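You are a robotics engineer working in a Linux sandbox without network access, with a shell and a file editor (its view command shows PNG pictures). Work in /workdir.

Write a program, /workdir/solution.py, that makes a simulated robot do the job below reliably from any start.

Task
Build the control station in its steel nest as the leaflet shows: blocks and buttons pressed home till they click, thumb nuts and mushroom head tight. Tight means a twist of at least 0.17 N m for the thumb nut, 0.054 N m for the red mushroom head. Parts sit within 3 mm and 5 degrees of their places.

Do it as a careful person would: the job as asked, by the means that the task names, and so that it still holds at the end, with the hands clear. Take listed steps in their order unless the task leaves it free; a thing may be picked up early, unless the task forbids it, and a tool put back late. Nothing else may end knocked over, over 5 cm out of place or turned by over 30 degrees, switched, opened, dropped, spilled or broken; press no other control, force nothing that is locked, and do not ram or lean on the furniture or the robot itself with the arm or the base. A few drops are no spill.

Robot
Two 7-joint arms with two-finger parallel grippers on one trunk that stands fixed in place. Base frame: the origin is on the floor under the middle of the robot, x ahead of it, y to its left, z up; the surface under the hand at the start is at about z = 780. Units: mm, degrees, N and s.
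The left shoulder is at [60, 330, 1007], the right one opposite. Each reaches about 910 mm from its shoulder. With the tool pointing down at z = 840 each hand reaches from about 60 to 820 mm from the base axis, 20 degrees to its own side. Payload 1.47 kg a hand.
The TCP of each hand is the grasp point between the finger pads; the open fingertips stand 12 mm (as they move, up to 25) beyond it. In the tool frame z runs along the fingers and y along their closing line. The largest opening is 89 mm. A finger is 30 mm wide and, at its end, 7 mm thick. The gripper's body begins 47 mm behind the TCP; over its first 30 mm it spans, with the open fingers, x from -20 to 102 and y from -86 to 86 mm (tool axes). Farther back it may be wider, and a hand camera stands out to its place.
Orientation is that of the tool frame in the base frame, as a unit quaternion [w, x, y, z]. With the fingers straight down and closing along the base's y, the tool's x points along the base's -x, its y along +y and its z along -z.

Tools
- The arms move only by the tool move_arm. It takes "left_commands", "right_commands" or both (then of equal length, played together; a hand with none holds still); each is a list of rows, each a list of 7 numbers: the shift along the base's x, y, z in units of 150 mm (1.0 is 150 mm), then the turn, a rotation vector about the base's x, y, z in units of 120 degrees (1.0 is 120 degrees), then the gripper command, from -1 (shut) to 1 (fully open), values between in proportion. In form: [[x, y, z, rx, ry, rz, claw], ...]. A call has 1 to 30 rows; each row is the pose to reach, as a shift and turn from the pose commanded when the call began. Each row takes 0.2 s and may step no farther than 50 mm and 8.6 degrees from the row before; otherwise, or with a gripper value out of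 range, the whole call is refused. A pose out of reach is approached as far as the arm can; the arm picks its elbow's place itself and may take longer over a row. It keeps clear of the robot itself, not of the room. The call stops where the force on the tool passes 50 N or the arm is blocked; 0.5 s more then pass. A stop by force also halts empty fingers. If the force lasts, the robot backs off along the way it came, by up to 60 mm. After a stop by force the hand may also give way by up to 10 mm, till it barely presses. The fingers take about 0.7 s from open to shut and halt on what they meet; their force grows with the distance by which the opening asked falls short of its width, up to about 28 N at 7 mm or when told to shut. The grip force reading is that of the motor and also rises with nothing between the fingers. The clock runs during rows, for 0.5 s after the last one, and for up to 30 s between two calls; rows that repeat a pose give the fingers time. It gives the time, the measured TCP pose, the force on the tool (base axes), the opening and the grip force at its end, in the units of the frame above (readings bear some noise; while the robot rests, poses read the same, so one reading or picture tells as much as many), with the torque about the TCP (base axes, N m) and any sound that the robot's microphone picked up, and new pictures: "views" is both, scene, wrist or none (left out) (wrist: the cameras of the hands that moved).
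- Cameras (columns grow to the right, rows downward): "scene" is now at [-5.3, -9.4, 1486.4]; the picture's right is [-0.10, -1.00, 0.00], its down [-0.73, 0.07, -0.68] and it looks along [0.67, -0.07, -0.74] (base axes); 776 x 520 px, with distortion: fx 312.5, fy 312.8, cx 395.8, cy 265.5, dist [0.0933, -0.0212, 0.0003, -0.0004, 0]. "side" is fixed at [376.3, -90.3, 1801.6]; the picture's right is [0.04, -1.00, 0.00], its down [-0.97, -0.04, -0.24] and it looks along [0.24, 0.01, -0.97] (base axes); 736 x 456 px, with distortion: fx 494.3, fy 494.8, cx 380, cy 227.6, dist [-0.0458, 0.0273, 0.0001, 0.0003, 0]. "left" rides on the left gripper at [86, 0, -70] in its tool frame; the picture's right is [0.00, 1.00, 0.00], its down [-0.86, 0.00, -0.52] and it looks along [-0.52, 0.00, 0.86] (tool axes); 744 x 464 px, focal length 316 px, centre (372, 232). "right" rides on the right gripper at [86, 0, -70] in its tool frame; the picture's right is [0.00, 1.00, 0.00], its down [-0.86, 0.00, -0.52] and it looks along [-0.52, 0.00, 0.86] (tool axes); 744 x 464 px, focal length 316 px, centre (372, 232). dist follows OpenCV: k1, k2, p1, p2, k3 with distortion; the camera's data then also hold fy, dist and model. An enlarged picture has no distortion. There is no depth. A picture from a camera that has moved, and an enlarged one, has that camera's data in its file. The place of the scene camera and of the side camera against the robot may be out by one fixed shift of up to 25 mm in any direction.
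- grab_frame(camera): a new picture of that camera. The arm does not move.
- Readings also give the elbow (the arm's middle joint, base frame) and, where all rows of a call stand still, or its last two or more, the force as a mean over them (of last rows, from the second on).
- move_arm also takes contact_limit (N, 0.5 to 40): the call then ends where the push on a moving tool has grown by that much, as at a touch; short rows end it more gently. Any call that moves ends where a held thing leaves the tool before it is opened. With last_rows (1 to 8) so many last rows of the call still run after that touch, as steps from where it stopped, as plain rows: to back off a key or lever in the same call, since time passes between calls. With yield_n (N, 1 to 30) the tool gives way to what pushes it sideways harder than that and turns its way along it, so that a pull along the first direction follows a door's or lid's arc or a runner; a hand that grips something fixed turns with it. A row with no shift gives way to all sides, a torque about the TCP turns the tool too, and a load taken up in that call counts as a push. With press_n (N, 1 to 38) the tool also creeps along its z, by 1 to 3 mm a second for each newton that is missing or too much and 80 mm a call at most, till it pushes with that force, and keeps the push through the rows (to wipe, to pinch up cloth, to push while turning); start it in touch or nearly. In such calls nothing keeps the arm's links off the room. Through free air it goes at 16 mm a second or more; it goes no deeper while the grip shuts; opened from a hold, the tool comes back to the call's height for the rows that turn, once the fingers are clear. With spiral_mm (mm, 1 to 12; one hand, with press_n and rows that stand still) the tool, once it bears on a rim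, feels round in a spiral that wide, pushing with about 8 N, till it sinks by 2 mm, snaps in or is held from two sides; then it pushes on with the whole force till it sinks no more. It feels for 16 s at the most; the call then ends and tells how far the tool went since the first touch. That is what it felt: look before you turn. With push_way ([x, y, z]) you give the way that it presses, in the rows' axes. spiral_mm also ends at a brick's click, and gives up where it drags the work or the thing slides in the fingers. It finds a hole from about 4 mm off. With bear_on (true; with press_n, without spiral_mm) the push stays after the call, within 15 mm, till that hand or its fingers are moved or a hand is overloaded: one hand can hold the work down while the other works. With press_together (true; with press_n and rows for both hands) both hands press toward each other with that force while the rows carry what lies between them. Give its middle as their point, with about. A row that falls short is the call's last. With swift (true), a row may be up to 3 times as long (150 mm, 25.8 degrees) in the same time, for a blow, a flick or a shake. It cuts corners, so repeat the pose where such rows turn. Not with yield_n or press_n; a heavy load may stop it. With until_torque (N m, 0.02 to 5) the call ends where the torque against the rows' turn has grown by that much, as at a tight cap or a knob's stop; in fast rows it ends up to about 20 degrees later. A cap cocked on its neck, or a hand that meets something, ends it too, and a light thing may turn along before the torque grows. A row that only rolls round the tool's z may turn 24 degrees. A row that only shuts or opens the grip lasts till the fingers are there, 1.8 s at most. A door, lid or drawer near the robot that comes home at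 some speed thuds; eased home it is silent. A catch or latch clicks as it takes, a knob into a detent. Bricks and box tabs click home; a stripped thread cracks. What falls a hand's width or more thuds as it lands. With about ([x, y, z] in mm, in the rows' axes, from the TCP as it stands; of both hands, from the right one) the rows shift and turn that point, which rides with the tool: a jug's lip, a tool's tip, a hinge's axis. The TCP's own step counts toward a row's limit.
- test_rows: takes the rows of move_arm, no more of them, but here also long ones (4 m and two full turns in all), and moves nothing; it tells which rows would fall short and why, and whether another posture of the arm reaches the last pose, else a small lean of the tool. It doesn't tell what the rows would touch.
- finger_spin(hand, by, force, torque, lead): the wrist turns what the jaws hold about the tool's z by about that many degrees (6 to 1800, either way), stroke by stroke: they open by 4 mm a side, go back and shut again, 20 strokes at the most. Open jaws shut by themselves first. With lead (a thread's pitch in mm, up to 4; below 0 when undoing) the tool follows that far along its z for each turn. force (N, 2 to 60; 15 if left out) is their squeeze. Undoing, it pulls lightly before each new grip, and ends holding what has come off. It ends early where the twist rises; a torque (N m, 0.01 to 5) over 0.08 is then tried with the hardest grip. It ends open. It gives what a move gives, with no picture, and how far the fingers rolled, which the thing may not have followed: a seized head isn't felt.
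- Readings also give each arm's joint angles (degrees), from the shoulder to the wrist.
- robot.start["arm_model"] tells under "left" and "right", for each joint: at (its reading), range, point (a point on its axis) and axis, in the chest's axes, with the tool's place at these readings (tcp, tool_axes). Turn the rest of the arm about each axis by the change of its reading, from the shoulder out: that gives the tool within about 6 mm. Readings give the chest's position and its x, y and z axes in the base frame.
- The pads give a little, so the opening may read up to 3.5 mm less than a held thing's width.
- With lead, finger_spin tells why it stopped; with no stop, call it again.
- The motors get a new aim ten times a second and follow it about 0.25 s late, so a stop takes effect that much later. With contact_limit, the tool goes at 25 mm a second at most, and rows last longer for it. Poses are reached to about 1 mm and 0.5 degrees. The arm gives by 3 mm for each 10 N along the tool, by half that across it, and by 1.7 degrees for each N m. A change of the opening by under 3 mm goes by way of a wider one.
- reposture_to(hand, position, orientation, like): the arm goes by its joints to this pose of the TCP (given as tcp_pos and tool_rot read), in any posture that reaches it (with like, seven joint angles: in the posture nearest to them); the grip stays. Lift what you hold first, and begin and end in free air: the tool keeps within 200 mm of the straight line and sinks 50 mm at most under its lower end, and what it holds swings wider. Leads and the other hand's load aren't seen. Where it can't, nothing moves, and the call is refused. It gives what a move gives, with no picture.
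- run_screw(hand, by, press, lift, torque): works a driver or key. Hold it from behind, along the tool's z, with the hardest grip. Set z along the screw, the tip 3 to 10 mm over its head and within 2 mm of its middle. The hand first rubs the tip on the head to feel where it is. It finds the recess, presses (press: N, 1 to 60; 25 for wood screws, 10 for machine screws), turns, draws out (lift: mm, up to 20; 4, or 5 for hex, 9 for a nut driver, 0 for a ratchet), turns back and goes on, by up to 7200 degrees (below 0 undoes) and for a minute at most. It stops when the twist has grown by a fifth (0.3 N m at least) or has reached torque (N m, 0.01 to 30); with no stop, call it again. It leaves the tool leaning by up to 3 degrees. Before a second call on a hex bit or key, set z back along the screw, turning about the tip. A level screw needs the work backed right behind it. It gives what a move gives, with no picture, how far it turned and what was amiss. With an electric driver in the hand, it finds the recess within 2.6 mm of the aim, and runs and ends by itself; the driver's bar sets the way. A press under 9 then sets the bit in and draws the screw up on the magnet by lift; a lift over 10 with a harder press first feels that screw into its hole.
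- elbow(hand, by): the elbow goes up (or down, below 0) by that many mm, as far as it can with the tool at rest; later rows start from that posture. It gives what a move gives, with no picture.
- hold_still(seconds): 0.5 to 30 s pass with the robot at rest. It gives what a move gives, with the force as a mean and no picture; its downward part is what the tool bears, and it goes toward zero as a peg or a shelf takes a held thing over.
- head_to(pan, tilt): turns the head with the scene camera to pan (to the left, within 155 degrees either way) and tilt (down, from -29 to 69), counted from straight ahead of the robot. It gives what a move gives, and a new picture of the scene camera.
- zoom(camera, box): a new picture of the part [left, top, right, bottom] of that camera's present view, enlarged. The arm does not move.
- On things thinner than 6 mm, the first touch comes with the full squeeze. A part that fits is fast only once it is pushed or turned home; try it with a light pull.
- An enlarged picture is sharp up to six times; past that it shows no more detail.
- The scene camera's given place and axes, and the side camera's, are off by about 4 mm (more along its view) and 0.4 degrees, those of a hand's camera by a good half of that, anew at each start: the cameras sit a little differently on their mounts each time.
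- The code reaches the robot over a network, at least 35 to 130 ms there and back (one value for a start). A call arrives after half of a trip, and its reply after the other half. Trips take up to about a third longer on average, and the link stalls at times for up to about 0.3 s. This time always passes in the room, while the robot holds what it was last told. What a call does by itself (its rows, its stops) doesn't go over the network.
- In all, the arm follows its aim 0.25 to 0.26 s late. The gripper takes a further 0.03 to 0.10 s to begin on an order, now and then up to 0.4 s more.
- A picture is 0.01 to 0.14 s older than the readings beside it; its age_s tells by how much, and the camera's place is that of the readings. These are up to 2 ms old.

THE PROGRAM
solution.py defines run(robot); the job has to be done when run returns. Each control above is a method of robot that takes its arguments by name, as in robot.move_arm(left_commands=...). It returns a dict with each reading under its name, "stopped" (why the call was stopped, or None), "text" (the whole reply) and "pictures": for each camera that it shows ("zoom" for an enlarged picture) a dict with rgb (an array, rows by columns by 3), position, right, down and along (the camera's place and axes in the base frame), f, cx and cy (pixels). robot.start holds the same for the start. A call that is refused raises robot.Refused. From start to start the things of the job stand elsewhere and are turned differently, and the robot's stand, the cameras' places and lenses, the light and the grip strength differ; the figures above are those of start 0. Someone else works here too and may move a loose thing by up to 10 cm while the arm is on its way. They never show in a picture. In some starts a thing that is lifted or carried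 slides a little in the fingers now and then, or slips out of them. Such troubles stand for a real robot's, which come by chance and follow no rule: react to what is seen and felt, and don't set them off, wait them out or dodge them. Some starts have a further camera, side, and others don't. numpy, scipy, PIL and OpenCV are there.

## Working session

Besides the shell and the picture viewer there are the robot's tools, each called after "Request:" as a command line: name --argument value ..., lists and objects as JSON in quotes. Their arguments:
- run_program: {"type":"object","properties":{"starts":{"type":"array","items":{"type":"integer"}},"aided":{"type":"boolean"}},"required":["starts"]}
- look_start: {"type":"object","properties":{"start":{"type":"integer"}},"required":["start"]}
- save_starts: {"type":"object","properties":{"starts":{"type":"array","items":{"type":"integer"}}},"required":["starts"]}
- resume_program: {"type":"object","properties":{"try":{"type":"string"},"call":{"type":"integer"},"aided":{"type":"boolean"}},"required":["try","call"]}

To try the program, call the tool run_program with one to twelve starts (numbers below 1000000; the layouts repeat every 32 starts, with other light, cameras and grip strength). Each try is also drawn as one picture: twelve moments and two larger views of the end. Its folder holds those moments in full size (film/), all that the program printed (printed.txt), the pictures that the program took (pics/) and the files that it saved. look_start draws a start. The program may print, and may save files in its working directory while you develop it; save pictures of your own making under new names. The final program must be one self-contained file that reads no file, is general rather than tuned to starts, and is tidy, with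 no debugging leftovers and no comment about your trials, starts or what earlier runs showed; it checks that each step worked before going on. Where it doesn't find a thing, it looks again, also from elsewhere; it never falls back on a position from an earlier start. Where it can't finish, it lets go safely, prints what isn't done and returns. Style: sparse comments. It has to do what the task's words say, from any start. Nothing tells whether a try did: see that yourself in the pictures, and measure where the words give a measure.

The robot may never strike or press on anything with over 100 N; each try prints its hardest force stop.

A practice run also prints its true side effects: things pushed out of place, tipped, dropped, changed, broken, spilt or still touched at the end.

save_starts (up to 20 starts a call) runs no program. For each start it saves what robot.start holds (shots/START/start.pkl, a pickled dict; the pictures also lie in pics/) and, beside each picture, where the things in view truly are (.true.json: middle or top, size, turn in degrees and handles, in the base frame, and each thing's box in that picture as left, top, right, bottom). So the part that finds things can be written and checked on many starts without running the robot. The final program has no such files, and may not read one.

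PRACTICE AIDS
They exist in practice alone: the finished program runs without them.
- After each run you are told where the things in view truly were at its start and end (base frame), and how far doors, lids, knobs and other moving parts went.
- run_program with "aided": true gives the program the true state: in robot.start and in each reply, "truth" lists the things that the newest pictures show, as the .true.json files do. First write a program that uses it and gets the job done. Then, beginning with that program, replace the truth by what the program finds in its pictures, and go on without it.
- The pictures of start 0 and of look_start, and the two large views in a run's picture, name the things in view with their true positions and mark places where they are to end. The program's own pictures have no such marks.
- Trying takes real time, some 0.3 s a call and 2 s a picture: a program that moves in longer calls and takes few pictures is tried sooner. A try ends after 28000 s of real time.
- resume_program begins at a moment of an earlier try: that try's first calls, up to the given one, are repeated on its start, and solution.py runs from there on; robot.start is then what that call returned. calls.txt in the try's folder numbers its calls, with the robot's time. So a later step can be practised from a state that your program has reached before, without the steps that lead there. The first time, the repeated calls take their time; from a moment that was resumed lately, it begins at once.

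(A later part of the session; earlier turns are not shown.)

```bash
cd /workdir; for s in 0 5; do echo == $s; sed -n '/PLAN mushroom/,$p' runs/058_start$s/log.txt | grep "SPIN\|SPUN\|NIP\|REL\|RECLICK\|heard\|roll\|TROUBLE\|Error\|verify\|STROKE\|END" | cut -c1-130 | head -70; done
```

```text
== 0
[ 819 c480]   verify #108 mushroom head sc 0.96 [689.9 -61.8 867.5] err xy [-0.1  0.2] foot -0.5 yaw 0.0 tilt 0.1/0
[ 819 c480]    REL -88 ator y-64 z832 head z868
[ 819 c480] SPIN
[ 825 c481] STROKE right -82 150 [ 0.  0. 22.] op 0 lean 12
[ 832 c484]   roll 150 did 153.7 [686.1 -57.8 915.9] T [ 0.    0.01 -0.01] F [-1.  -0.4  1.7] w 0.1 1.5 
[ 846 c490]   roll 150 did 153.6 [685.9 -57.4 915.4] T [ 0.07  0.   -0.01] F [-0.1  0.7  1.8] w 0.1 1.5 
[ 858 c495]   roll 150 did 153.7 [687.2 -57.9 915.6] T [ 0.   -0.01 -0.01] F [0.4 0.7 0. ] w 0.1 1.5 
[ 871 c500]   roll 150 did 153.1 [686.6 -58.4 915.5] T [-0.02 -0.01 -0.03] F [0.4 0.6 1.2] w 0.1 1.9 
[ 884 c505]   roll 150 did 153.6 [686.  -57.  914.7] T [-0.02  0.05 -0.01] F [-1.2 -0.4  2.6] w 0.1 2.3 
[ 896 c510]   roll 150 did 153.6 [687.1 -57.4 914.4] T [ 0.02  0.04 -0.01] F [-0.8 -0.7  2.7] w 0.1 2.6999999999999997 
[ 910 c516]   roll 150 did 153.7 [685.3 -57.9 914. ] T [0.04 0.02 0.01] F [-2.  -1.   3.2] w 0.1 2.6999999999999997 
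[ 923 c521]   roll 150 did 153.4 [687.  -57.6 913.6] T [ 0.04  0.01 -0.01] F [-0.5 -1.   1.3] w 0.1 2.6999999999999997 
[ 935 c526]   roll 150 did 153.7 [685.6 -57.8 913. ] T [ 0.    0.06 -0.01] F [-0.5 -0.8  2.6] w 0.1 2.6999999999999997 
[ 948 c531]   roll 150 did 153.7 [686.1 -57.2 912.4] T [-0.01  0.02  0.  ] F [-0.6  0.8  2. ] w 0.1 2.6999999999999997 
[ 961 c536]   roll 150 did 153.8 [685.4 -57.  912. ] T [ 0.06  0.09 -0.01] F [-1.2  0.2  2.2] w 0.1 2.6999999999999997 
[ 973 c541]   roll 150 did 153.1 [686.7 -57.6 911.6] T [-0.03  0.05 -0.03] F [-1.2 -0.4  2.1] w 0.1 2.6999999999999997 
[ 986 c546]   roll 150 did 153.4 [686.  -57.8 911.1] T [0.02 0.05 0.  ] F [-2.3  1.4  1.9] w 0.1 2.6999999999999997 
[ 999 c551]   roll 150 did 153.6 [686.3 -56.9 910.5] T [-0.04  0.07  0.01] F [-1.1 -0.5  2.2] w 0.1 2.6999999999999997 
[1011 c556]   roll 150 did 153.3 [686.  -57.3 910.1] T [0.01 0.   0.02] F [-0.9  0.4  2.7] w 0.1 2.6999999999999997 
[1024 c561]   roll 150 did 153.6 [686.8 -57.8 909.8] T [0.02 0.06 0.  ] F [-1.2  0.3  2.7] w 0.1 2.6999999999999997 
[1037 c566]   roll 150 did 153.2 [686.6 -57.5 909.1] T [ 0.01  0.02 -0.01] F [-0.7 -0.4  2.1] w 0.1 2.6999999999999997 
[1050 c571]   roll 150 did 153.7 [685.5 -58.  908.8] T [ 0.01 -0.02  0.01] F [-0.3  1.2  1.4] w 0.1 2.6999999999999997 
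[1062 c576]    > move_arm ['heard: pop']
[1062 c576]   roll 150 did 153.7 [686.3 -57.7 908.1] T [0.03 0.02 0.  ] F [-0.2  1.   1.6] w 0.1 2.6999999999999997 
[1069 c579] SPUN 0.9 True
[1070 c580] RECLICK
[1097 c593]    > move_arm ['heard: snap']
[1106 c597] RECLICKED
[1106 c597] SPIN
[1115 c599] STROKE right -82 150 [ 0.  0. 22.] op 0 lean 12
[1122 c602]   roll 150 did 154.0 [686.3 -58.4 908.8] T [0.02 0.07 0.  ] F [-0.8 -1.2  2. ] w 0.0 1.5 
[1136 c608]   roll 150 did 153.6 [685.9 -57.1 908.4] T [ 0.03  0.03 -0.01] F [-1.  -0.8  0.3] w 0.0 1.5 
[1150 c614]   roll 150 did 153.6 [687.2 -58.  908.8] T [0.   0.04 0.  ] F [-0.6 -0.1  1.2] w 0.0 1.5 
[1162 c619]   roll 150 did 154.1 [685.4 -58.4 908.6] T [-0.03  0.03 -0.01] F [-1.4 -0.2  2.1] w 0.0 1.5 
[1175 c624]   roll 150 did 153.7 [686.2 -57.2 908.4] T [ 0.01 -0.02  0.  ] F [-1.4 -0.5  3.4] w 0.0 1.9 
[1188 c629]   roll 150 did 153.6 [686.1 -57.5 908.5] T [ 0.   -0.01 -0.01] F [-1.2 -0.6  1.8] w 0.0 2.3 
[1200 c634]   roll 150 did 153.8 [686.2 -57.2 908.2] T [0.04 0.04 0.02] F [-0.9 -0.6  3. ] w 0.0 2.6999999999999997 
[1213 c639]   roll 150 did 153.6 [685.6 -57.9 908.5] T [0.01 0.04 0.03] F [-1.  -0.1  3.1] w 0.0 3.0999999999999996 
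[1226 c644]    > move_arm ['heard: pop']
[1226 c644]   roll 150 did 153.7 [684.5 -56.8 908. ] T [ 0.04 -0.01  0.  ] F [-1.2 -0.3  3.3] w 0.0 3.4999999999999996 
[1232 c647] SPUN 0.9 True
[1234 c648] RECLICK
[1258 c660]    > move_arm ['heard: snap']
[1266 c664] RECLICKED
[1266 c664] SPIN
[1276 c666] STROKE right -82 150 [ 0.  0. 22.] op 0 lean 12
[1283 c669]   roll 150 did 153.3 [687.4 -58.2 908.9] T [ 0.01  0.01 -0.01] F [ 0.1 -0.2 -0.4] w 0.1 1.5 
[1296 c674]   roll 150 did 153.9 [686.1 -57.2 908.5] T [0.01 0.01 0.01] F [-1.1 -0.6  1. ] w 0.1 1.5 
[1309 c679]   roll 150 did 153.7 [686.1 -57.2 908.5] T [ 0.06  0.01 -0.02] F [ 0.1 -0.3  1.2] w 0.1 1.5 
[1322 c685]    > move_arm ['heard: pop']
[1322 c685]   roll 150 did 153.9 [684.8 -57.6 907.9] T [0.05 0.02 0.01] F [-0.1  0.3  2.4] w 0.1 1.5 
[1329 c688] SPUN 0.9 True
[1330 c689] RECLICK
[1358 c703]    > move_arm ['heard: snap']
[1366 c707] RECLICKED
[1366 c707] SPIN
[1375 c709] STROKE right -82 150 [ 0.  0. 22.] op 0 lean 12
[1382 c712]   roll 150 did 153.6 [687.1 -58.6 908.8] T [ 0.    0.01 -0.01] F [-0.3 -0.4  2.1] w 0.1 1.5 
[1396 c718]   roll 150 did 154.0 [685.9 -57.1 908.5] T [-0.01 -0.04  0.  ] F [-0.4  0.6  1. ] w 0.1 1.5 
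[1408 c723]   roll 150 did 153.3 [686.9 -58.4 908.8] T [ 0.02  0.   -0.02] F [-1.4 -0.6  0.3] w 0.1 1.5 
[1421 c728]   roll 150 did 152.8 [687.7 -58.4 908.7] T [ 0.04  0.07 -0.01] F [-0.6  0.7  1.2] w 0.1 1.9 
[1434 c733]   roll 150 did 153.6 [686.8 -57.2 908.7] T [-0.06  0.01 -0.01] F [-0.7 -0.7  2.4] w 0.1 2.3 
[1447 c739]    > move_arm ['heard: pop']
[1447 c739]   roll 150 did 153.7 [685.3 -57.3 909.2] T [0.03 0.03 0.02] F [-0.9  0.   3.3] w 0.1 2.6999999999999997 
[1454 c742] SPUN 0.9 True
[1455 c743] RECLICK
[1481 c755]    > move_arm ['heard: snap']
[1489 c759] RECLICKED
[1489 c759] SPIN
[1499 c761] STROKE right -82 150 [ 0.  0. 22.] op 0 lean 12
== 5
[ 927 c572]   verify #123 mushroom head sc 0.89 [651.2 -71.3 867.2] err xy [ 0.2 -0.2] foot -0.8 yaw 0.0 tilt 0.2/0
[ 927 c572]    REL 48 ator y105 z832 head z868
[ 927 c572] SPIN
[ 935 c574] STROKE right -11 290 [ 0.  0. 22.] op 0 lean 0
[ 942 c578]   roll 290 did 272.5 [651.2 -71.2 913.4] T [-0.02 -0.02 -0.01] F [-0.3 -0.1  0.9] w 0.0 1.5 
[ 954 c584]   roll 290 did 272.5 [650.9 -71.4 912.9] T [0.   0.01 0.01] F [-1.  -0.8  0.8] w 0.0 1.5 
[ 965 c590]   roll 290 did 272.5 [650.6 -71.  912.1] T [ 0.04  0.01 -0.03] F [0.2 1.4 2. ] w 0.0 1.5 
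[ 975 c595]   roll 290 did 272.9 [651.1 -71.9 911.6] T [-0.05  0.04  0.03] F [0.  0.1 2.7] w 0.0 1.5 
[ 986 c600]   roll 290 did 272.0 [650.7 -70.7 910.9] T [-0.01  0.01  0.02] F [-0.4  0.3  2.4] w 0.0 1.5 
[ 996 c605]   roll 290 did 272.4 [651.2 -71.4 910.5] T [0.01 0.02 0.01] F [-0.8 -0.5  3.3] w 0.0 1.5 
[1007 c611]   roll 290 did 272.2 [651.  -71.6 909.9] T [ 0.01 -0.04  0.02] F [1.3 0.8 2.4] w 0.0 1.5 
[1018 c616]   roll 290 did 272.2 [651.9 -71.1 909.3] T [-0.04 -0.02  0.01] F [-0.3  0.6  2.6] w 0.0 1.5 
[1028 c621]   roll 290 did 272.2 [651.2 -71.4 908.4] T [-0.03  0.02  0.02] F [-0.3 -0.4  2.7] w 0.0 1.5 
[1039 c626]   roll 290 did 272.4 [651.1 -71.5 907.9] T [-0.01 -0.03 -0.05] F [0.6 0.9 3.6] w 0.0 1.5 
[1049 c631]   roll 290 did 272.5 [651.  -72.2 907. ] T [-0.09  0.05  0.02] F [ 0.  -0.7  3.3] w 0.0 1.5 
[1060 c636]   roll 290 did 272.1 [651.6 -71.3 906.9] T [0.   0.01 0.01] F [ 1.2 -0.6  1.2] w 0.0 1.5 
[1071 c642]   roll 290 did 272.8 [651.6 -71.8 906.7] T [-0.04  0.01  0.01] F [-0.2 -0.6  3.3] w 0.0 1.5 
[1074 c644] SPUN 1 False
[1075 c645] NIP 1
[1092 c647] STROKE right -126 60 [0. 0. 7.] op 52 lean 0
[1092 c648]   verify #124 mushroom head sc 0.87 [651.4 -71.1 859.7] err xy [ 0.4 -0.1] foot -0.3 yaw 0.0 tilt 0.2/0
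[1092 c648]    REL 67 ator y105 z832 head z860
[1103 c654]   roll 40 did 15.4 [651.  -70.7 892.2] T [ 0.01  0.   -0.06] F [-0.1  0.3  0.6] w 39.4  STOP
[1106 c656]   roll 18 did 16.6 [651.1 -70.9 892.1] T [0.01 0.01 0.08] F [0.2 0.2 0.4] w 39.9  
[1108 c659]   verify #125 mushroom head sc 0.90 [650.8 -71.  859.7] err xy [ 0.8 -0. ] foot -0.3 yaw 0.0 tilt 0.2/0
[1108 c659]    REL 49 ator y99 z832 head z860
[1108 c659] NIPPED 1 False
[1112 c660] END real 1587 cpu 175 rss 436
```

```bash
cd /workdir; sed -n '/PLAN thumb nut/,$p' runs/058_start9/log.txt | grep "roll\|TROUBLE\|Error\|verify\|STROKE\|off seat" | cut -c1-150 | awk '/roll 2 /{n++; if(n%4) next} {print}' | head -60
```

```text
[ 416 c271]   verify #78 thumb nut sc 0.87 [551.  197.7 847.6] err xy [-0.  -0.3] foot -0.5 yaw 0.0 tilt 0.1/0
[ 416 c271]       off seat [-0.53  0.16  6.06]
[ 430 c272] STROKE left -50 290 [0. 0. 5.] op 36 lean 0
[ 438 c277]   roll 290 did 283.0 [550.2 197.6 876.1] T [0.   0.02 0.04] F [0.3 1.1 3.5] w 24.4  
[ 449 c283]   roll 290 did 282.8 [551.6 197.4 875.9] T [0.18 0.04 0.02] F [0.6 2.7 0. ] w 24.1  
[ 460 c288]   roll 290 did 282.9 [550.8 197.8 875.6] T [ 0.01 -0.03  0.  ] F [-0.1 -0.4  0. ] w 23.5  
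[ 472 c294]   roll 290 did 283.1 [550.7 198.2 874. ] T [ 0.04  0.01 -0.01] F [-0.9  0.3  1. ] w 23.7  
[ 482 c299]   roll 290 did 283.1 [550.8 198.  874.2] T [0.   0.02 0.02] F [ 0.4 -0.3  1. ] w 24.0  
[ 492 c304]   roll 290 did 282.7 [551.1 197.9 872.6] T [-0.03 -0.02  0.04] F [0.9 0.9 1.7] w 24.0  
[ 502 c309]   roll 290 did 282.6 [551.1 197.3 872.5] T [0.   0.01 0.03] F [-3.1  1.6  0.2] w 24.1  
[ 512 c315]   roll 290 did 142.4 [551.1 198.  871.2] T [-0.01 -0.02 -0.04] F [0.9 1.1 0.7] w 23.7  STOP
[ 522 c324]   roll 2 did 2.3 [550.5 197.4 872.1] T [-0.01 -0.01  0.18] F [ 0.2  1.3 -1. ] w 23.8  
[ 525 c328]   roll 2 did 2.2 [551.3 198.1 872.1] T [ 0.   -0.01  0.31] F [-0.5 -1.6 -0.2] w 24.1  
[ 528 c331]   verify #79 thumb nut sc 0.85 [550.6 199.6 844.4] err xy [-0.3  1.6] foot 2.4 yaw 0.0 tilt 0.1/0
[ 528 c331]       off seat [-0.85  2.02  2.88]
[ 528 c331] TROUBLE it is not tight
[ 538 c332] STROKE left -50 290 [0. 0. 5.] op 36 lean 0
[ 543 c337]   roll 290 did 3.7 [551.4 199.1 875.5] T [-0.03 -0.01 -0.06] F [-1.7  0.   1. ] w 23.5  STOP
[ 549 c342]   roll 290 did 8.5 [550.4 199.5 875.5] T [ 0.02  0.   -0.15] F [ 1.4  1.3 -0.3] w 23.9  STOP
[ 555 c348]   roll 290 did 14.5 [550.8 199.4 875.3] T [ 0.03 -0.01 -0.12] F [0.1 0.5 0. ] w 24.1  STOP
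[ 560 c353]   roll 290 did 4.8 [550.6 199.4 875.4] T [ 0.05  0.   -0.06] F [ 0.9  1.  -0.1] w 23.8  STOP
[ 566 c358]   roll 290 did 8.5 [550.3 199.4 875.6] T [ 0.    0.01 -0.1 ] F [-0.1  0.4 -0.5] w 24.1  STOP
[ 572 c364]   roll 290 did 15.1 [550.8 199.3 874.8] T [ 0.03  0.01 -0.17] F [-0.1  0.4 -1.5] w 24.0  STOP
[ 578 c370]   roll 290 did 22.2 [550.1 199.3 875.9] T [0.   0.05 0.04] F [ 0.6 -1.   0.4] w 23.9  STOP
[ 584 c375]   roll 290 did 1.1 [550.6 199.7 875. ] T [ 0.03 -0.03 -0.17] F [-0.4 -0.9  0.1] w 24.8  STOP
[ 590 c381]   roll 290 did 2.8 [550.6 199.7 875.1] T [ 0.03 -0.01 -0.08] F [-0.7  0.   0. ] w 24.1  STOP
[ 595 c386]   roll 290 did 6.7 [550.5 199.8 876.1] T [-0.03 -0.03 -0.12] F [0.  1.5 0.2] w 24.1  STOP
[ 602 c392]   roll 290 did 13.7 [549.9 199.7 875.5] T [ 0.04 -0.04 -0.18] F [ 0.5 -0.5 -0.3] w 23.8  STOP
[ 608 c398]   roll 290 did 19.3 [550.1 200.  875.2] T [ 0.01  0.03 -0.13] F [0.4 0.1 0. ] w 24.1  STOP
[ 613 c403]   verify #80 thumb nut sc 0.85 [549.7 199.6 844.4] err xy [-1.2  0.6] foot 2.3 yaw 0.0 tilt 0.1/0
[ 613 c403]       off seat [-1.76  1.98  2.86]
[ 613 c403] TROUBLE it is not tight
[ 623 c404] STROKE left -50 290 [0. 0. 5.] op 36 lean 0
[ 629 c409]   roll 290 did 4.7 [549.5 200.4 875.6] T [ 0.   -0.03 -0.08] F [-1.3  0.9 -0.5] w 23.9  STOP
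[ 634 c414]   roll 290 did 10.2 [549.9 199.6 875.2] T [ 0.03  0.03 -0.19] F [-0.2  1.6  0.4] w 23.8  STOP
[ 640 c420]   roll 290 did 16.2 [549.4 200.4 875.3] T [ 0.03 -0.04 -0.13] F [-0.2  0.6  0.9] w 23.7  STOP
[ 647 c426]   roll 290 did 3.6 [548.9 200.3 875.3] T [ 0.01  0.05 -0.11] F [-1.   0.7  0.9] w 23.8  STOP
[ 653 c432]   roll 290 did 7.7 [550.5 199.6 875.3] T [ 0.03  0.02 -0.07] F [-1.5  1.  -0.2] w 24.0  STOP
[ 659 c438]   roll 290 did 13.7 [550.3 199.4 875.7] T [ 0.02  0.01 -0.07] F [0.  0.3 0. ] w 24.0  STOP
[ 666 c444]   roll 290 did 4.4 [550.  199.7 875.7] T [-0.01 -0.02 -0.07] F [-0.6  0.9 -0.9] w 23.4  STOP
[ 671 c449]   roll 290 did 10.2 [549.9 199.6 875.4] T [ 0.   -0.05 -0.06] F [0.7 1.2 0.3] w 24.3  STOP
[ 677 c454]   roll 290 did 15.7 [549.8 200.3 875.6] T [ 0.04  0.05 -0.06] F [1.8 0.6 0.5] w 23.9  STOP
[ 682 c459]   roll 290 did 4.0 [549.5 200.  875.5] T [ 0.    0.04 -0.06] F [-0.1  1.5  1. ] w 24.3  STOP
[ 688 c464]   roll 290 did 9.5 [549.2 199.7 875.4] T [ 0.01  0.   -0.16] F [ 3.1  0.9 -0.5] w 24.0  STOP
[ 693 c469]   roll 290 did 17.0 [549.9 199.5 875. ] T [-0.02 -0.03 -0.14] F [1.1 0.1 0.4] w 24.2  STOP
[ 698 c474]   verify #81 thumb nut sc 0.78 [550.4 198.2 841.5] err xy [ 0.4 -0.8] foot -0.5 yaw 0.0 tilt 0.1/0
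[ 698 c474]       off seat [-1.09  0.64  0.01]
[ 698 c474] TROUBLE it is not tight
[ 707 c475] STROKE left -50 290 [0. 0. 5.] op 36 lean 0
[ 713 c480]   roll 290 did 2.5 [550.4 198.  871.4] T [ 0.07 -0.04 -0.03] F [-0.3  1.  -0.2] w 23.8  STOP
[ 721 c488]   roll 2 did 2.4 [550.3 198.5 873.8] T [ 0.03 -0.02  0.19] F [ 0.  -1.5 -0.4] w 24.1  
[ 726 c494]   verify #82 thumb nut sc 0.85 [549.7 199.1 844.4] err xy [-0.3  1.1] foot 2.4 yaw 0.0 tilt 0.1/0
[ 726 c494]       off seat [-1.79  1.55  2.9 ]
[ 726 c494] TROUBLE it is not tight
[ 737 c495] STROKE left -50 290 [0. 0. 5.] op 36 lean 0
[ 743 c500]   roll 290 did 3.0 [549.6 199.3 875.1] T [ 0.   -0.02 -0.07] F [0.6 0.5 0. ] w 23.7  STOP
[ 749 c506]   roll 290 did 8.0 [549.5 200.  876. ] T [ 0.02  0.04 -0.12] F [-0.2  0.5 -0.5] w 23.6  STOP
[ 755 c512]   roll 290 did 13.8 [550.2 199.4 876. ] T [-0.04  0.06 -0.08] F [ 2.3  0.1 -0.5] w 24.0  STOP
[ 762 c518]   roll 290 did 5.8 [549.7 199.9 875.9] T [ 0.05  0.05 -0.06] F [-0.8 -0.9  0.5] w 23.8  STOP
[ 767 c523]   roll 290 did 11.3 [550.2 198.5 875.1] T [-0.05 -0.04 -0.1 ] F [ 0.1 -0.6 -0.3] w 24.0  STOP
```

```bash
cd /workdir; sed -n '/PLAN thumb nut/,$p' runs/058_start13/log.txt | grep "TROUBLE\|Error\|verify\|STROKE\|off seat\|NIP\|SPUN\|REL\|heard\|roll 40\|roll 18" | cut -c1-150 | head -100
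```

```text
[ 455 c296]   verify #86 thumb nut sc 0.90 [429.2  13.2 847.2] err xy [0.1 0.2] foot -0.8 yaw 0.0 tilt 0.2/0
[ 455 c296]       off seat [-0.58 -0.07  6.04]
[ 468 c298] STROKE left -76 290 [0. 0. 5.] op 36 lean 0
[ 564 c360]   verify #87 thumb nut sc 0.87 [428.9  15.3 847. ] err xy [0.9 3.3] foot 5.0 yaw 0.0 tilt 0.1/0
[ 564 c360]       off seat [-0.81  2.05  5.88]
[ 564 c360] TROUBLE it is not tight
[ 574 c361] STROKE left -76 290 [0. 0. 5.] op 36 lean 0
[ 644 c431]   verify #88 thumb nut sc 0.90 [428.9  13.8 844.1] err xy [-0.2  0.8] foot 2.1 yaw 0.0 tilt 0.1/0
[ 644 c431]       off seat [-0.89  0.52  2.96]
[ 644 c431] TROUBLE it is not tight
[ 664 c435] STROKE right 8 290 [0. 0. 5.] op 36 lean 0
[ 735 c506]   verify #89 thumb nut sc 0.54 [428.9  13.2 841.1] err xy [0.9 0.2] foot -0.9 yaw 0.0 tilt 0.1/0
[ 735 c506]       off seat [-0.84 -0.08 -0.06]
[ 735 c506] TROUBLE it is not tight
[ 744 c507] STROKE right 8 290 [0. 0. 5.] op 36 lean 0
[ 760 c523]   verify #90 thumb nut sc 0.51 [428.9  13.1 841.1] err xy [0.9 0.1] foot -0.9 yaw 0.0 tilt 0.1/0
[ 760 c523]       off seat [-0.84 -0.17 -0.04]
[ 788 c545]   verify #95 thumb nut sc 0.84 [582.7 -31.5 847.6] err xy [-0.3 -0.5] foot -0.4 yaw 0.0 tilt 0.1/0
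[ 788 c545]       off seat [-0.63 -0.04  6.13]
[ 800 c546] STROKE right -5 290 [0. 0. 5.] op 36 lean 0
[ 897 c608]   verify #96 thumb nut sc 0.87 [583.  -32.4 841.5] err xy [ 0.  -0.4] foot -0.5 yaw 0.0 tilt 0.1/0
[ 897 c608]       off seat [-0.34 -0.94  0.06]
[ 921 c626]    > move_arm ['heard: snap']
[ 924 c629]   verify #101 run button sc 0.89 [465.3   2.4 831.4] err xy [-0.7 -0.6] foot -0.7 yaw 0.0 tilt 0.1/0
[ 924 c629]       off seat [-0.95 -0.21  0.15]
[ 947 c647]    > move_arm ['heard: snap']
[ 950 c650]   verify #106 pilot lens sc 0.91 [505.9  -9.5 831.4] err xy [-0.2 -0.5] foot -0.6 yaw 0.0 tilt 0.1/0
[ 950 c650]       off seat [-0.72 -0.39  0.09]
[ 980 c666]    > move_arm ['heard: snap']
[ 982 c669]   verify #111 stop actuator sc 0.83 [546.8 -21.  831.5] err xy [-0.3  0. ] foot -0.5 yaw 0.0 tilt 0.2/0
[ 982 c669]       off seat [-0.13 -0.15  0.12]
[1009 c691]   verify #116 mushroom head sc 0.84 [546.4 -20.9 867.2] err xy [-0.7  0.1] foot -0.8 yaw 0.0 tilt 0.1/0
[1009 c691]       off seat [-0.34  0.05  7.67]
[1009 c691]    REL 26 ator y93 z832 head z868
[1016 c692] STROKE right -3 290 [ 0.  0. 22.] op 0 lean 0
[1170 c771] SPUN 1 False
[1171 c772] NIP 1
[1190 c774] STROKE right -118 60 [0. 0. 7.] op 52 lean 0
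[1190 c775]   verify #117 mushroom head sc 0.84 [546.8 -21.3 859.7] err xy [-0.3 -0.3] foot -0.3 yaw 0.0 tilt 0.2/0
[1190 c775]       off seat [ 0.07 -0.29  0.18]
[1190 c775]    REL 43 ator y93 z832 head z860
[1202 c781]    > move_arm ['heard: pop', 'stopped in row 3 (right hand): the torque grew by the amount asked; the commanded pose is now the measured o
[1202 c781]   roll 40 did 15.8 [547.2 -21.4 891.7] T [-0.02 -0.02 -0.01] F [-0.2  0.3 -0.1] w 40.0  STOP
[1204 c783]   roll 18 did 17.3 [546.7 -20.5 891.8] T [-0.01 -0.02 -0.01] F [-0.7  0.1  1.3] w 40.0  
[1206 c785] TROUBLE the actuator has come out of its catch
[1221 c791] TROUBLE something is in the way of the hand
[1244 c805]    > move_arm ['heard: snap']
[1251 c809] NIP 2
[1268 c810] STROKE left -186 60 [0. 0. 7.] op 52 lean 0
[1268 c811]   verify #118 mushroom head sc 0.86 [546.  -21.5 859.7] err xy [0.  0.5] foot -0.3 yaw 0.0 tilt 0.1/0
[1268 c811]       off seat [-0.67 -0.56  0.17]
[1268 c811]    REL 26 ator y74 z832 head z860
[1280 c818]    > move_arm ['heard: pop']
[1280 c818]   roll 40 did 37.9 [546.7 -22.2 892.4] T [0.04 0.03 0.  ] F [-1.1  0.1  2.9] w 39.5  
[1282 c820]   roll 18 did 17.1 [547.7 -22.  892.6] T [ 0.01  0.03 -0.02] F [-1.1  0.1  0.3] w 39.5  
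[1285 c822] TROUBLE the actuator has come out of its catch
[1309 c835]    > move_arm ['heard: snap']
[1316 c839] NIP 2
[1331 c840] STROKE left -186 60 [0. 0. 7.] op 52 lean 0
[1331 c841]   verify #119 mushroom head sc 0.84 [545.9 -20.5 859.7] err xy [-0.1  0.5] foot -0.3 yaw 0.0 tilt 0.1/0
[1331 c841]       off seat [-0.83  0.47  0.21]
[1331 c841]    REL 40 ator y19 z832 head z860
[1342 c847]    > move_arm ['heard: pop']
[1344 c848]   roll 40 did 37.8 [546.7 -19.8 893. ] T [0.01 0.11 0.  ] F [-1.  -0.8  0.6] w 39.7  
[1346 c850]   roll 18 did 17.1 [547.  -19.8 893. ] T [-0.05  0.04 -0.02] F [-0.6 -0.3 -0.1] w 39.7  
[1348 c852] TROUBLE the actuator has come out of its catch
[1371 c864]    > move_arm ['heard: snap']
[1378 c868] NIP 2
[1393 c869] STROKE left -186 60 [0. 0. 7.] op 52 lean 0
[1393 c870]   verify #120 mushroom head sc 0.84 [545.8 -20.6 859.7] err xy [-0.2  0.4] foot -0.3 yaw 0.0 tilt 0.1/0
[1393 c870]       off seat [-0.89  0.41  0.23]
[1393 c870]    REL 52 ator y-31 z832 head z860
[1403 c876]    > move_arm ['heard: pop']
[1405 c877]   roll 40 did 36.7 [545.7 -19.5 892. ] T [-0.04 -0.04  0.03] F [ 0.  -0.9  0.3] w 39.8  
[1407 c879]   roll 18 did 17.1 [545.9 -19.6 892. ] T [-0.11  0.07  0.02] F [-0.8 -1.  -0.1] w 39.8  
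[1410 c881] TROUBLE the actuator has come out of its catch
[1436 c896]    > move_arm ['heard: snap']
[1445 c900] NIP 2
[1459 c901] STROKE left -186 60 [0. 0. 7.] op 52 lean 0
[1459 c902]   verify #121 mushroom head sc 0.84 [545.9 -21.4 859.7] err xy [-0.1  0.6] foot -0.3 yaw 0.0 tilt 0.1/0
[1459 c902]       off seat [-0.82 -0.38  0.21]
[1459 c902]    REL 52 ator y-74 z832 head z860
[1471 c909]   roll 40 did 38.1 [546.3 -19.7 891.7] T [0.   0.07 0.02] F [-1.7 -1.3  0. ] w 39.9  
[1473 c911]   roll 18 did 16.7 [545.5 -20.2 891.9] T [0.01 0.02 0.11] F [-1.  -1.  -0.2] w 39.7  
[1476 c914]   verify #122 mushroom head sc 0.87 [546.1 -20.9 859.7] err xy [0.1 0.1] foot -0.4 yaw 0.0 tilt 0.1/0
[1476 c914]       off seat [-0.55  0.12  0.16]
[1476 c914]    REL 25 ator y-78 z832 head z860
[1476 c914] TROUBLE it is not tight
[1476 c914] NIP 1
[1488 c915] STROKE left -186 60 [0. 0. 7.] op 52 lean 0
[1488 c916]   verify #123 mushroom head sc 0.84 [545.9 -21.1 859.7] err xy [-0.1 -0. ] foot -0.3 yaw 0.0 tilt 0.1/0
[1488 c916]       off seat [-0.78 -0.06  0.2 ]
[1488 c916]    REL 25 ator y-78 z832 head z860
[1499 c922]   roll 40 did 1.8 [545.5 -20.9 891.8] T [ 0.03 -0.01 -0.05] F [-0.1  0.7  0.9] w 39.5  STOP
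[1501 c924]   roll 18 did 16.5 [545.5 -21.2 891.9] T [-0.03 -0.02  0.02] F [-0.1 -1.4  0.8] w 39.5  
[1503 c927]   verify #124 mushroom head sc 0.86 [545.8 -21.1 859.7] err xy [-0.2 -0.1] foot -0.3 yaw 0.0 tilt 0.1/0
[1503 c927]       off seat [-0.89 -0.1   0.17]
[1503 c927]    REL 25 ator y-83 z832 head z860
[1503 c927] NIPPED 1 False
```

```bash
cd /workdir; for r in 058_start9 058_start13 053_start11 049_start11; do grep -B4 "in the way of the hand" runs/$r/log.txt | grep "feel\|move_arm\|MOVE\|POSTURE" | cut -c1-170; done; grep -h "RECLICK$" -A12 runs/058_start0/log.txt | grep "feel" | head -12; grep -B3 -A3 "found no way" runs/058_start9/log.txt | cut -c1-170
```

```text
[2973 c2265]   POSTURE right [-35  15  88 118  89  24 -26] aside 59
[2975 c2267]   MOVE OFF right [ 0.02  3.02 -3.31] [426.18 169.08 970.91] [-16  32  70 119 108  19 -59]
[2978 c2268]   feel False [ 0.5 -3.7  2.6] F [-0.6  0.2  1. ]
[1217 c788]   POSTURE left [-34  12  50 110  72  65 -23] aside 33
[1218 c790]   MOVE OFF left [ 3.22  0.92 -2.02] [547.58  16.58 970.52] [-28  26  46 115  71  56 -37]
[1221 c791]   feel False [-3.4 -1.7  1.4] F [ 0.4  0.4 -0.5]
[1071 c116]   POSTURE right [117  50 -67  79 -29  72   5] aside 116
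[1072 c118]   MOVE OFF right [ 3.68 -0.07 -1.9 ] [417.72 180.77 970.7 ] [116  58 -62  86 -26  64  15]
[1076 c119]   feel False [-3.3  1.3  1.8] F [-0.8  0.  -0.5]
[1307 c272]   POSTURE right [  69   18    8   98  -78   79 -157] aside 15
[1308 c274]   MOVE OFF right [-2.88  0.94 -0.4 ] [414.68 170.96 970.7 ] [  72   26    4  103  -81   76 -143]
[1311 c275]   feel False [ 3.8 -0.4 -1.3] F [-0.8  0.   0.5]
[1325 c279]   POSTURE right [117  50 -67  80 -28  72   5] aside 115
[1327 c281]   MOVE OFF right [-4.93 -1.26 -1.2 ] [417.43 180.46 970.7 ] [118  57 -63  88 -26  64  15]
[1330 c282]   feel False [4.  2.1 0.7] F [-0.5 -0.5  0. ]
[1182 c169]   POSTURE right [ -3  38  45  79  47  79 -14] aside 70
[1184 c171]   MOVE OFF right [-1.35  2.03 -2.7 ] [474.25 134.97 970.7 ] [ -2  45  42  87  46  71 -26]
[1187 c172]   feel False [ 1.7 -2.9  2.3] F [-0.4  0.2  0.3]
[1395 c289]   POSTURE right [112  43 -55  79 -39  76  10] aside 92
[1396 c291]   MOVE OFF right [5.53 3.67 2.6 ] [417.67 180.43 970.7 ] [109  50 -50  84 -38  69  21]
[1400 c292]   feel False [-5.9 -3.9 -3.6] F [-0.3  0.3 -0.7]
[1089 c587]   feel False [0.2 0.7 0.2] F [ 0.5 -0.5  0. ]
[1093 c590]   feel True [-1.9  0.4  0.5] F [-1.4 -1.   0.9]
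[1251 c655]   feel False [ 0.1 -0.2 -0.5] F [ 0.  -0.6  1. ]
[1255 c657]   feel True [-1.9  2.1  0.9] F [-1.3  0.4  0.6]
[1348 c696]   feel False [ 0.6  0.5 -0.5] F [ 0.2 -0.1 -0.1]
[1354 c700]   feel True [-1.9 -0.2  0.5] F [-1.   0.2  0.2]
[1474 c750]   feel False [-0.1  0.1  0.5] F [-0.4 -0.7  0.1]
[1478 c752]   feel True [-1.6  1.8  0.6] F [-1.   0.2  0.7]
[1597 c802]   feel False [-0.2  0.5 -0.4] F [-0.1 -0.1 -0.5]
[1602 c805]   feel True [-1.5 -1.1  0.7] F [-1.3 -0.5  1.1]
[1733 c860]   feel False [0.3 0.4 0.1] F [-0.2  0.4  0.7]
[1737 c862]   feel True [-1.7  0.1  1. ] F [-1.4 -0.1  0.6]
[2979 c2269]   MOVE OFF right [-1.9  2.4 -0.1] [ 426.7  165.4 1090. ] [-37  16  90 118  90  24 -27]
[2983 c2270]   POSTURE right [-21 -37   0 129   0  88  70] aside 1
[2983 c2270] RECLICK
[2985 c2272] TROUBLE the robot refused: it found no way there; nothing moved
[2989 c2274]   POSTURE left [ 63  16 -12  97 -48 120  41] aside 21
[2989 c2275]    > test_rows ['every row is in reach']
[2994 c2277]   feel False [0.3 0.3 0.2] F [ 0.6  1.1 -0.6]
```

```bash
cd /workdir; sed -n '/PLAN mushroom/,$p' runs/058_start9/log.txt | grep "TROUBLE\|Error\|STROKE\|NIP\|SPUN\|REL\|heard\|roll 40\|roll 18" | cut -c1-150 | head -50; grep -B8 -A8 "slipped" runs/058_start5/log.txt | cut -c1-150; grep -B8 "missed" runs/058_start13/log.txt | cut -c1-150
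```

```text
[2771 c2170]    REL 17 ator y46 z832 head z868
[2778 c2171] STROKE right 21 290 [ 0.  0. 22.] op 0 lean 0
[2928 c2247] SPUN 1 False
[2929 c2248] NIP 1
[2945 c2250] STROKE right -94 60 [0. 0. 7.] op 52 lean 0
[2945 c2251]    REL 34 ator y46 z832 head z860
[2957 c2257]    > move_arm ['heard: pop']
[2957 c2257]   roll 40 did 37.5 [429.2 207.9 892.3] T [ 0.01  0.03 -0.02] F [ 0.1 -0.9  0.2] w 39.7  
[2959 c2259]   roll 18 did 17.0 [429.2 207.7 893.6] T [-0.03  0.01 -0.04] F [0.2 0.  0.9] w 39.7  
[2962 c2261] TROUBLE the actuator has come out of its catch
[2978 c2268] TROUBLE something is in the way of the hand
[2985 c2272] TROUBLE the robot refused: it found no way there; nothing moved
[3003 c2284]    > move_arm ['heard: snap']
[3010 c2288] NIP 2
[3022 c2289] STROKE left -169 60 [0. 0. 7.] op 52 lean 0
[3022 c2290]    REL 20 ator y7 z832 head z860
[3033 c2296]    > move_arm ['heard: pop']
[3035 c2297]   roll 40 did 39.2 [429.6 206.5 894.7] T [-0.05 -0.03  0.01] F [ 0.4 -1.   1.7] w 40.0  
[3037 c2299]   roll 18 did 17.6 [429.6 206.1 894.8] T [0.01 0.04 0.01] F [-0.8  0.5  0. ] w 40.0  
[3040 c2301] TROUBLE the actuator has come out of its catch
[3063 c2314]    > move_arm ['heard: snap']
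[3071 c2318] NIP 2
[3083 c2319] STROKE left -169 60 [0. 0. 7.] op 52 lean 0
[3083 c2320]    REL 36 ator y-47 z832 head z860
[3096 c2327]   roll 40 did 34.2 [427.2 206.4 891.9] T [-0.01  0.   -0.05] F [ 0.7 -0.1  0. ] w 39.6  STOP
[3098 c2329]   roll 18 did 17.2 [427.4 207.6 891.8] T [0.03 0.01 0.05] F [-0.5  0.9  1.3] w 40.1  
[3101 c2332]    REL 17 ator y-53 z832 head z860
[3101 c2332] NIPPED 1 False
[ 504 c314] PLAN thumb nut [515. -80. 780.] direct left cost 0.2 w 24 op 36 [0. 0. 5.] lean 0 real 841
[ 512 c315]   went left [515. -82. 865.] -225 [37 34  7 88 -4 59  0] aside 13 [549.  -3.  74.]
[ 512 c316]   confirm #86 thumb nut sc 0.94 [514.6 -80.  779.7] err xy [0.6 0. ] foot -0.3 yaw 0.0 tilt 0.0/0
[ 514 c318]   settle 2 [-0.5 -0.2  0.2] [0.1 0.1 0.4]
[ 516 c319]   feel False [-1.   0.6 -0.7] F [ 0.5  0.7 -0.2]
[ 518 c321]   load #87 thumb nut sc 0.92 [514.3 -79.5 779.7] err xy [0.3 0.4] foot -0.3 yaw 0.0 tilt 0.0/1
[ 520 c322]   feel False [-0.9  0.2  0.3] F [ 0.   0.1 -1.3]
[ 522 c323]    > move_arm ['stopped in row 6 (left hand): the held thing left the tool; the commanded pose is now the measured one']
[ 522 c323] TROUBLE it slipped out of the fingers
[ 528 c325]   went left [ 545.   67. 1022.] -88 [ 41  15 -15  90   4  76 118] aside 15 [542. 120.  86.]
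[ 529 c327]   went left [ 598.   45. 1036.] -88 [ 38  29 -15  67   7  85 116] aside 21 [601. 120.  94.]
[ 537 c330]   went left [ 574.   28. 1022.] 32 [  14   26   22   75  -10   80 -112] aside 30 [ 582. -117.   90.]
[ 539 c332]   went left [ 568.   85. 1036.] 32 [   8   18   22   84   -7   79 -118] aside 23 [ 560. -122.   89.]
[ 539 c333] search (False,) {} 1s views [88, 91] missing []
[ 539 c333]    found thumb nut 0.89 [566. -34. 780.] err xy [ 0.3 -0. ] foot -0.3 yaw 0.0 tilt 0.0/0
[ 539 c333] PLAN thumb nut [566. -34. 780.] direct left cost 0.8 w 24 op 31 [0. 0. 5.] lean 0 real 875
[ 547 c334]   went left [566. -35. 866.] -210 [33 35  4 85 -2 60  7] aside 9 [558.   5.  74.]
[ 214 c134]       off seat [0.22 0.58 0.11]
[ 214 c134] PLAN blue lamp block [ 467. -389.  784.] direct right cost 1.0 w 20 op 27 [ 0.  0. 16.] lean 0 real 397
[ 221 c136]   MOVE OFF left [-0.4 -2.3 -1.1] [ 330.  430. 1090.] [-19 -37   0 129   0  88  70]
[ 221 c136]   went left [ 330.  428. 1089.] -90 [-19 -37   0 129   0  88  70] aside 1 [391.  70.  93.]
[ 224 c137]   went right [ 467. -391.  881.] -205 [ -6  -4  -3 137   0  47  17] aside 2 [356. -17.  65.]
[ 224 c138]   confirm #49 blue lamp block sc 0.88 [ 466.7 -388.9  783.8] err xy [-0.3  0.1] foot -0.2 yaw 0.8 tilt 0.0/0
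[ 226 c139]   settle 1 [ 0.  -0.4  0.9] [ 0.2 -0.2 -0.2]
[ 228 c140]   feel False [-0.2  0.9  0.2] F [ 0.2 -0.7 -0.7]
[ 229 c141] TROUBLE the fingers missed it
```

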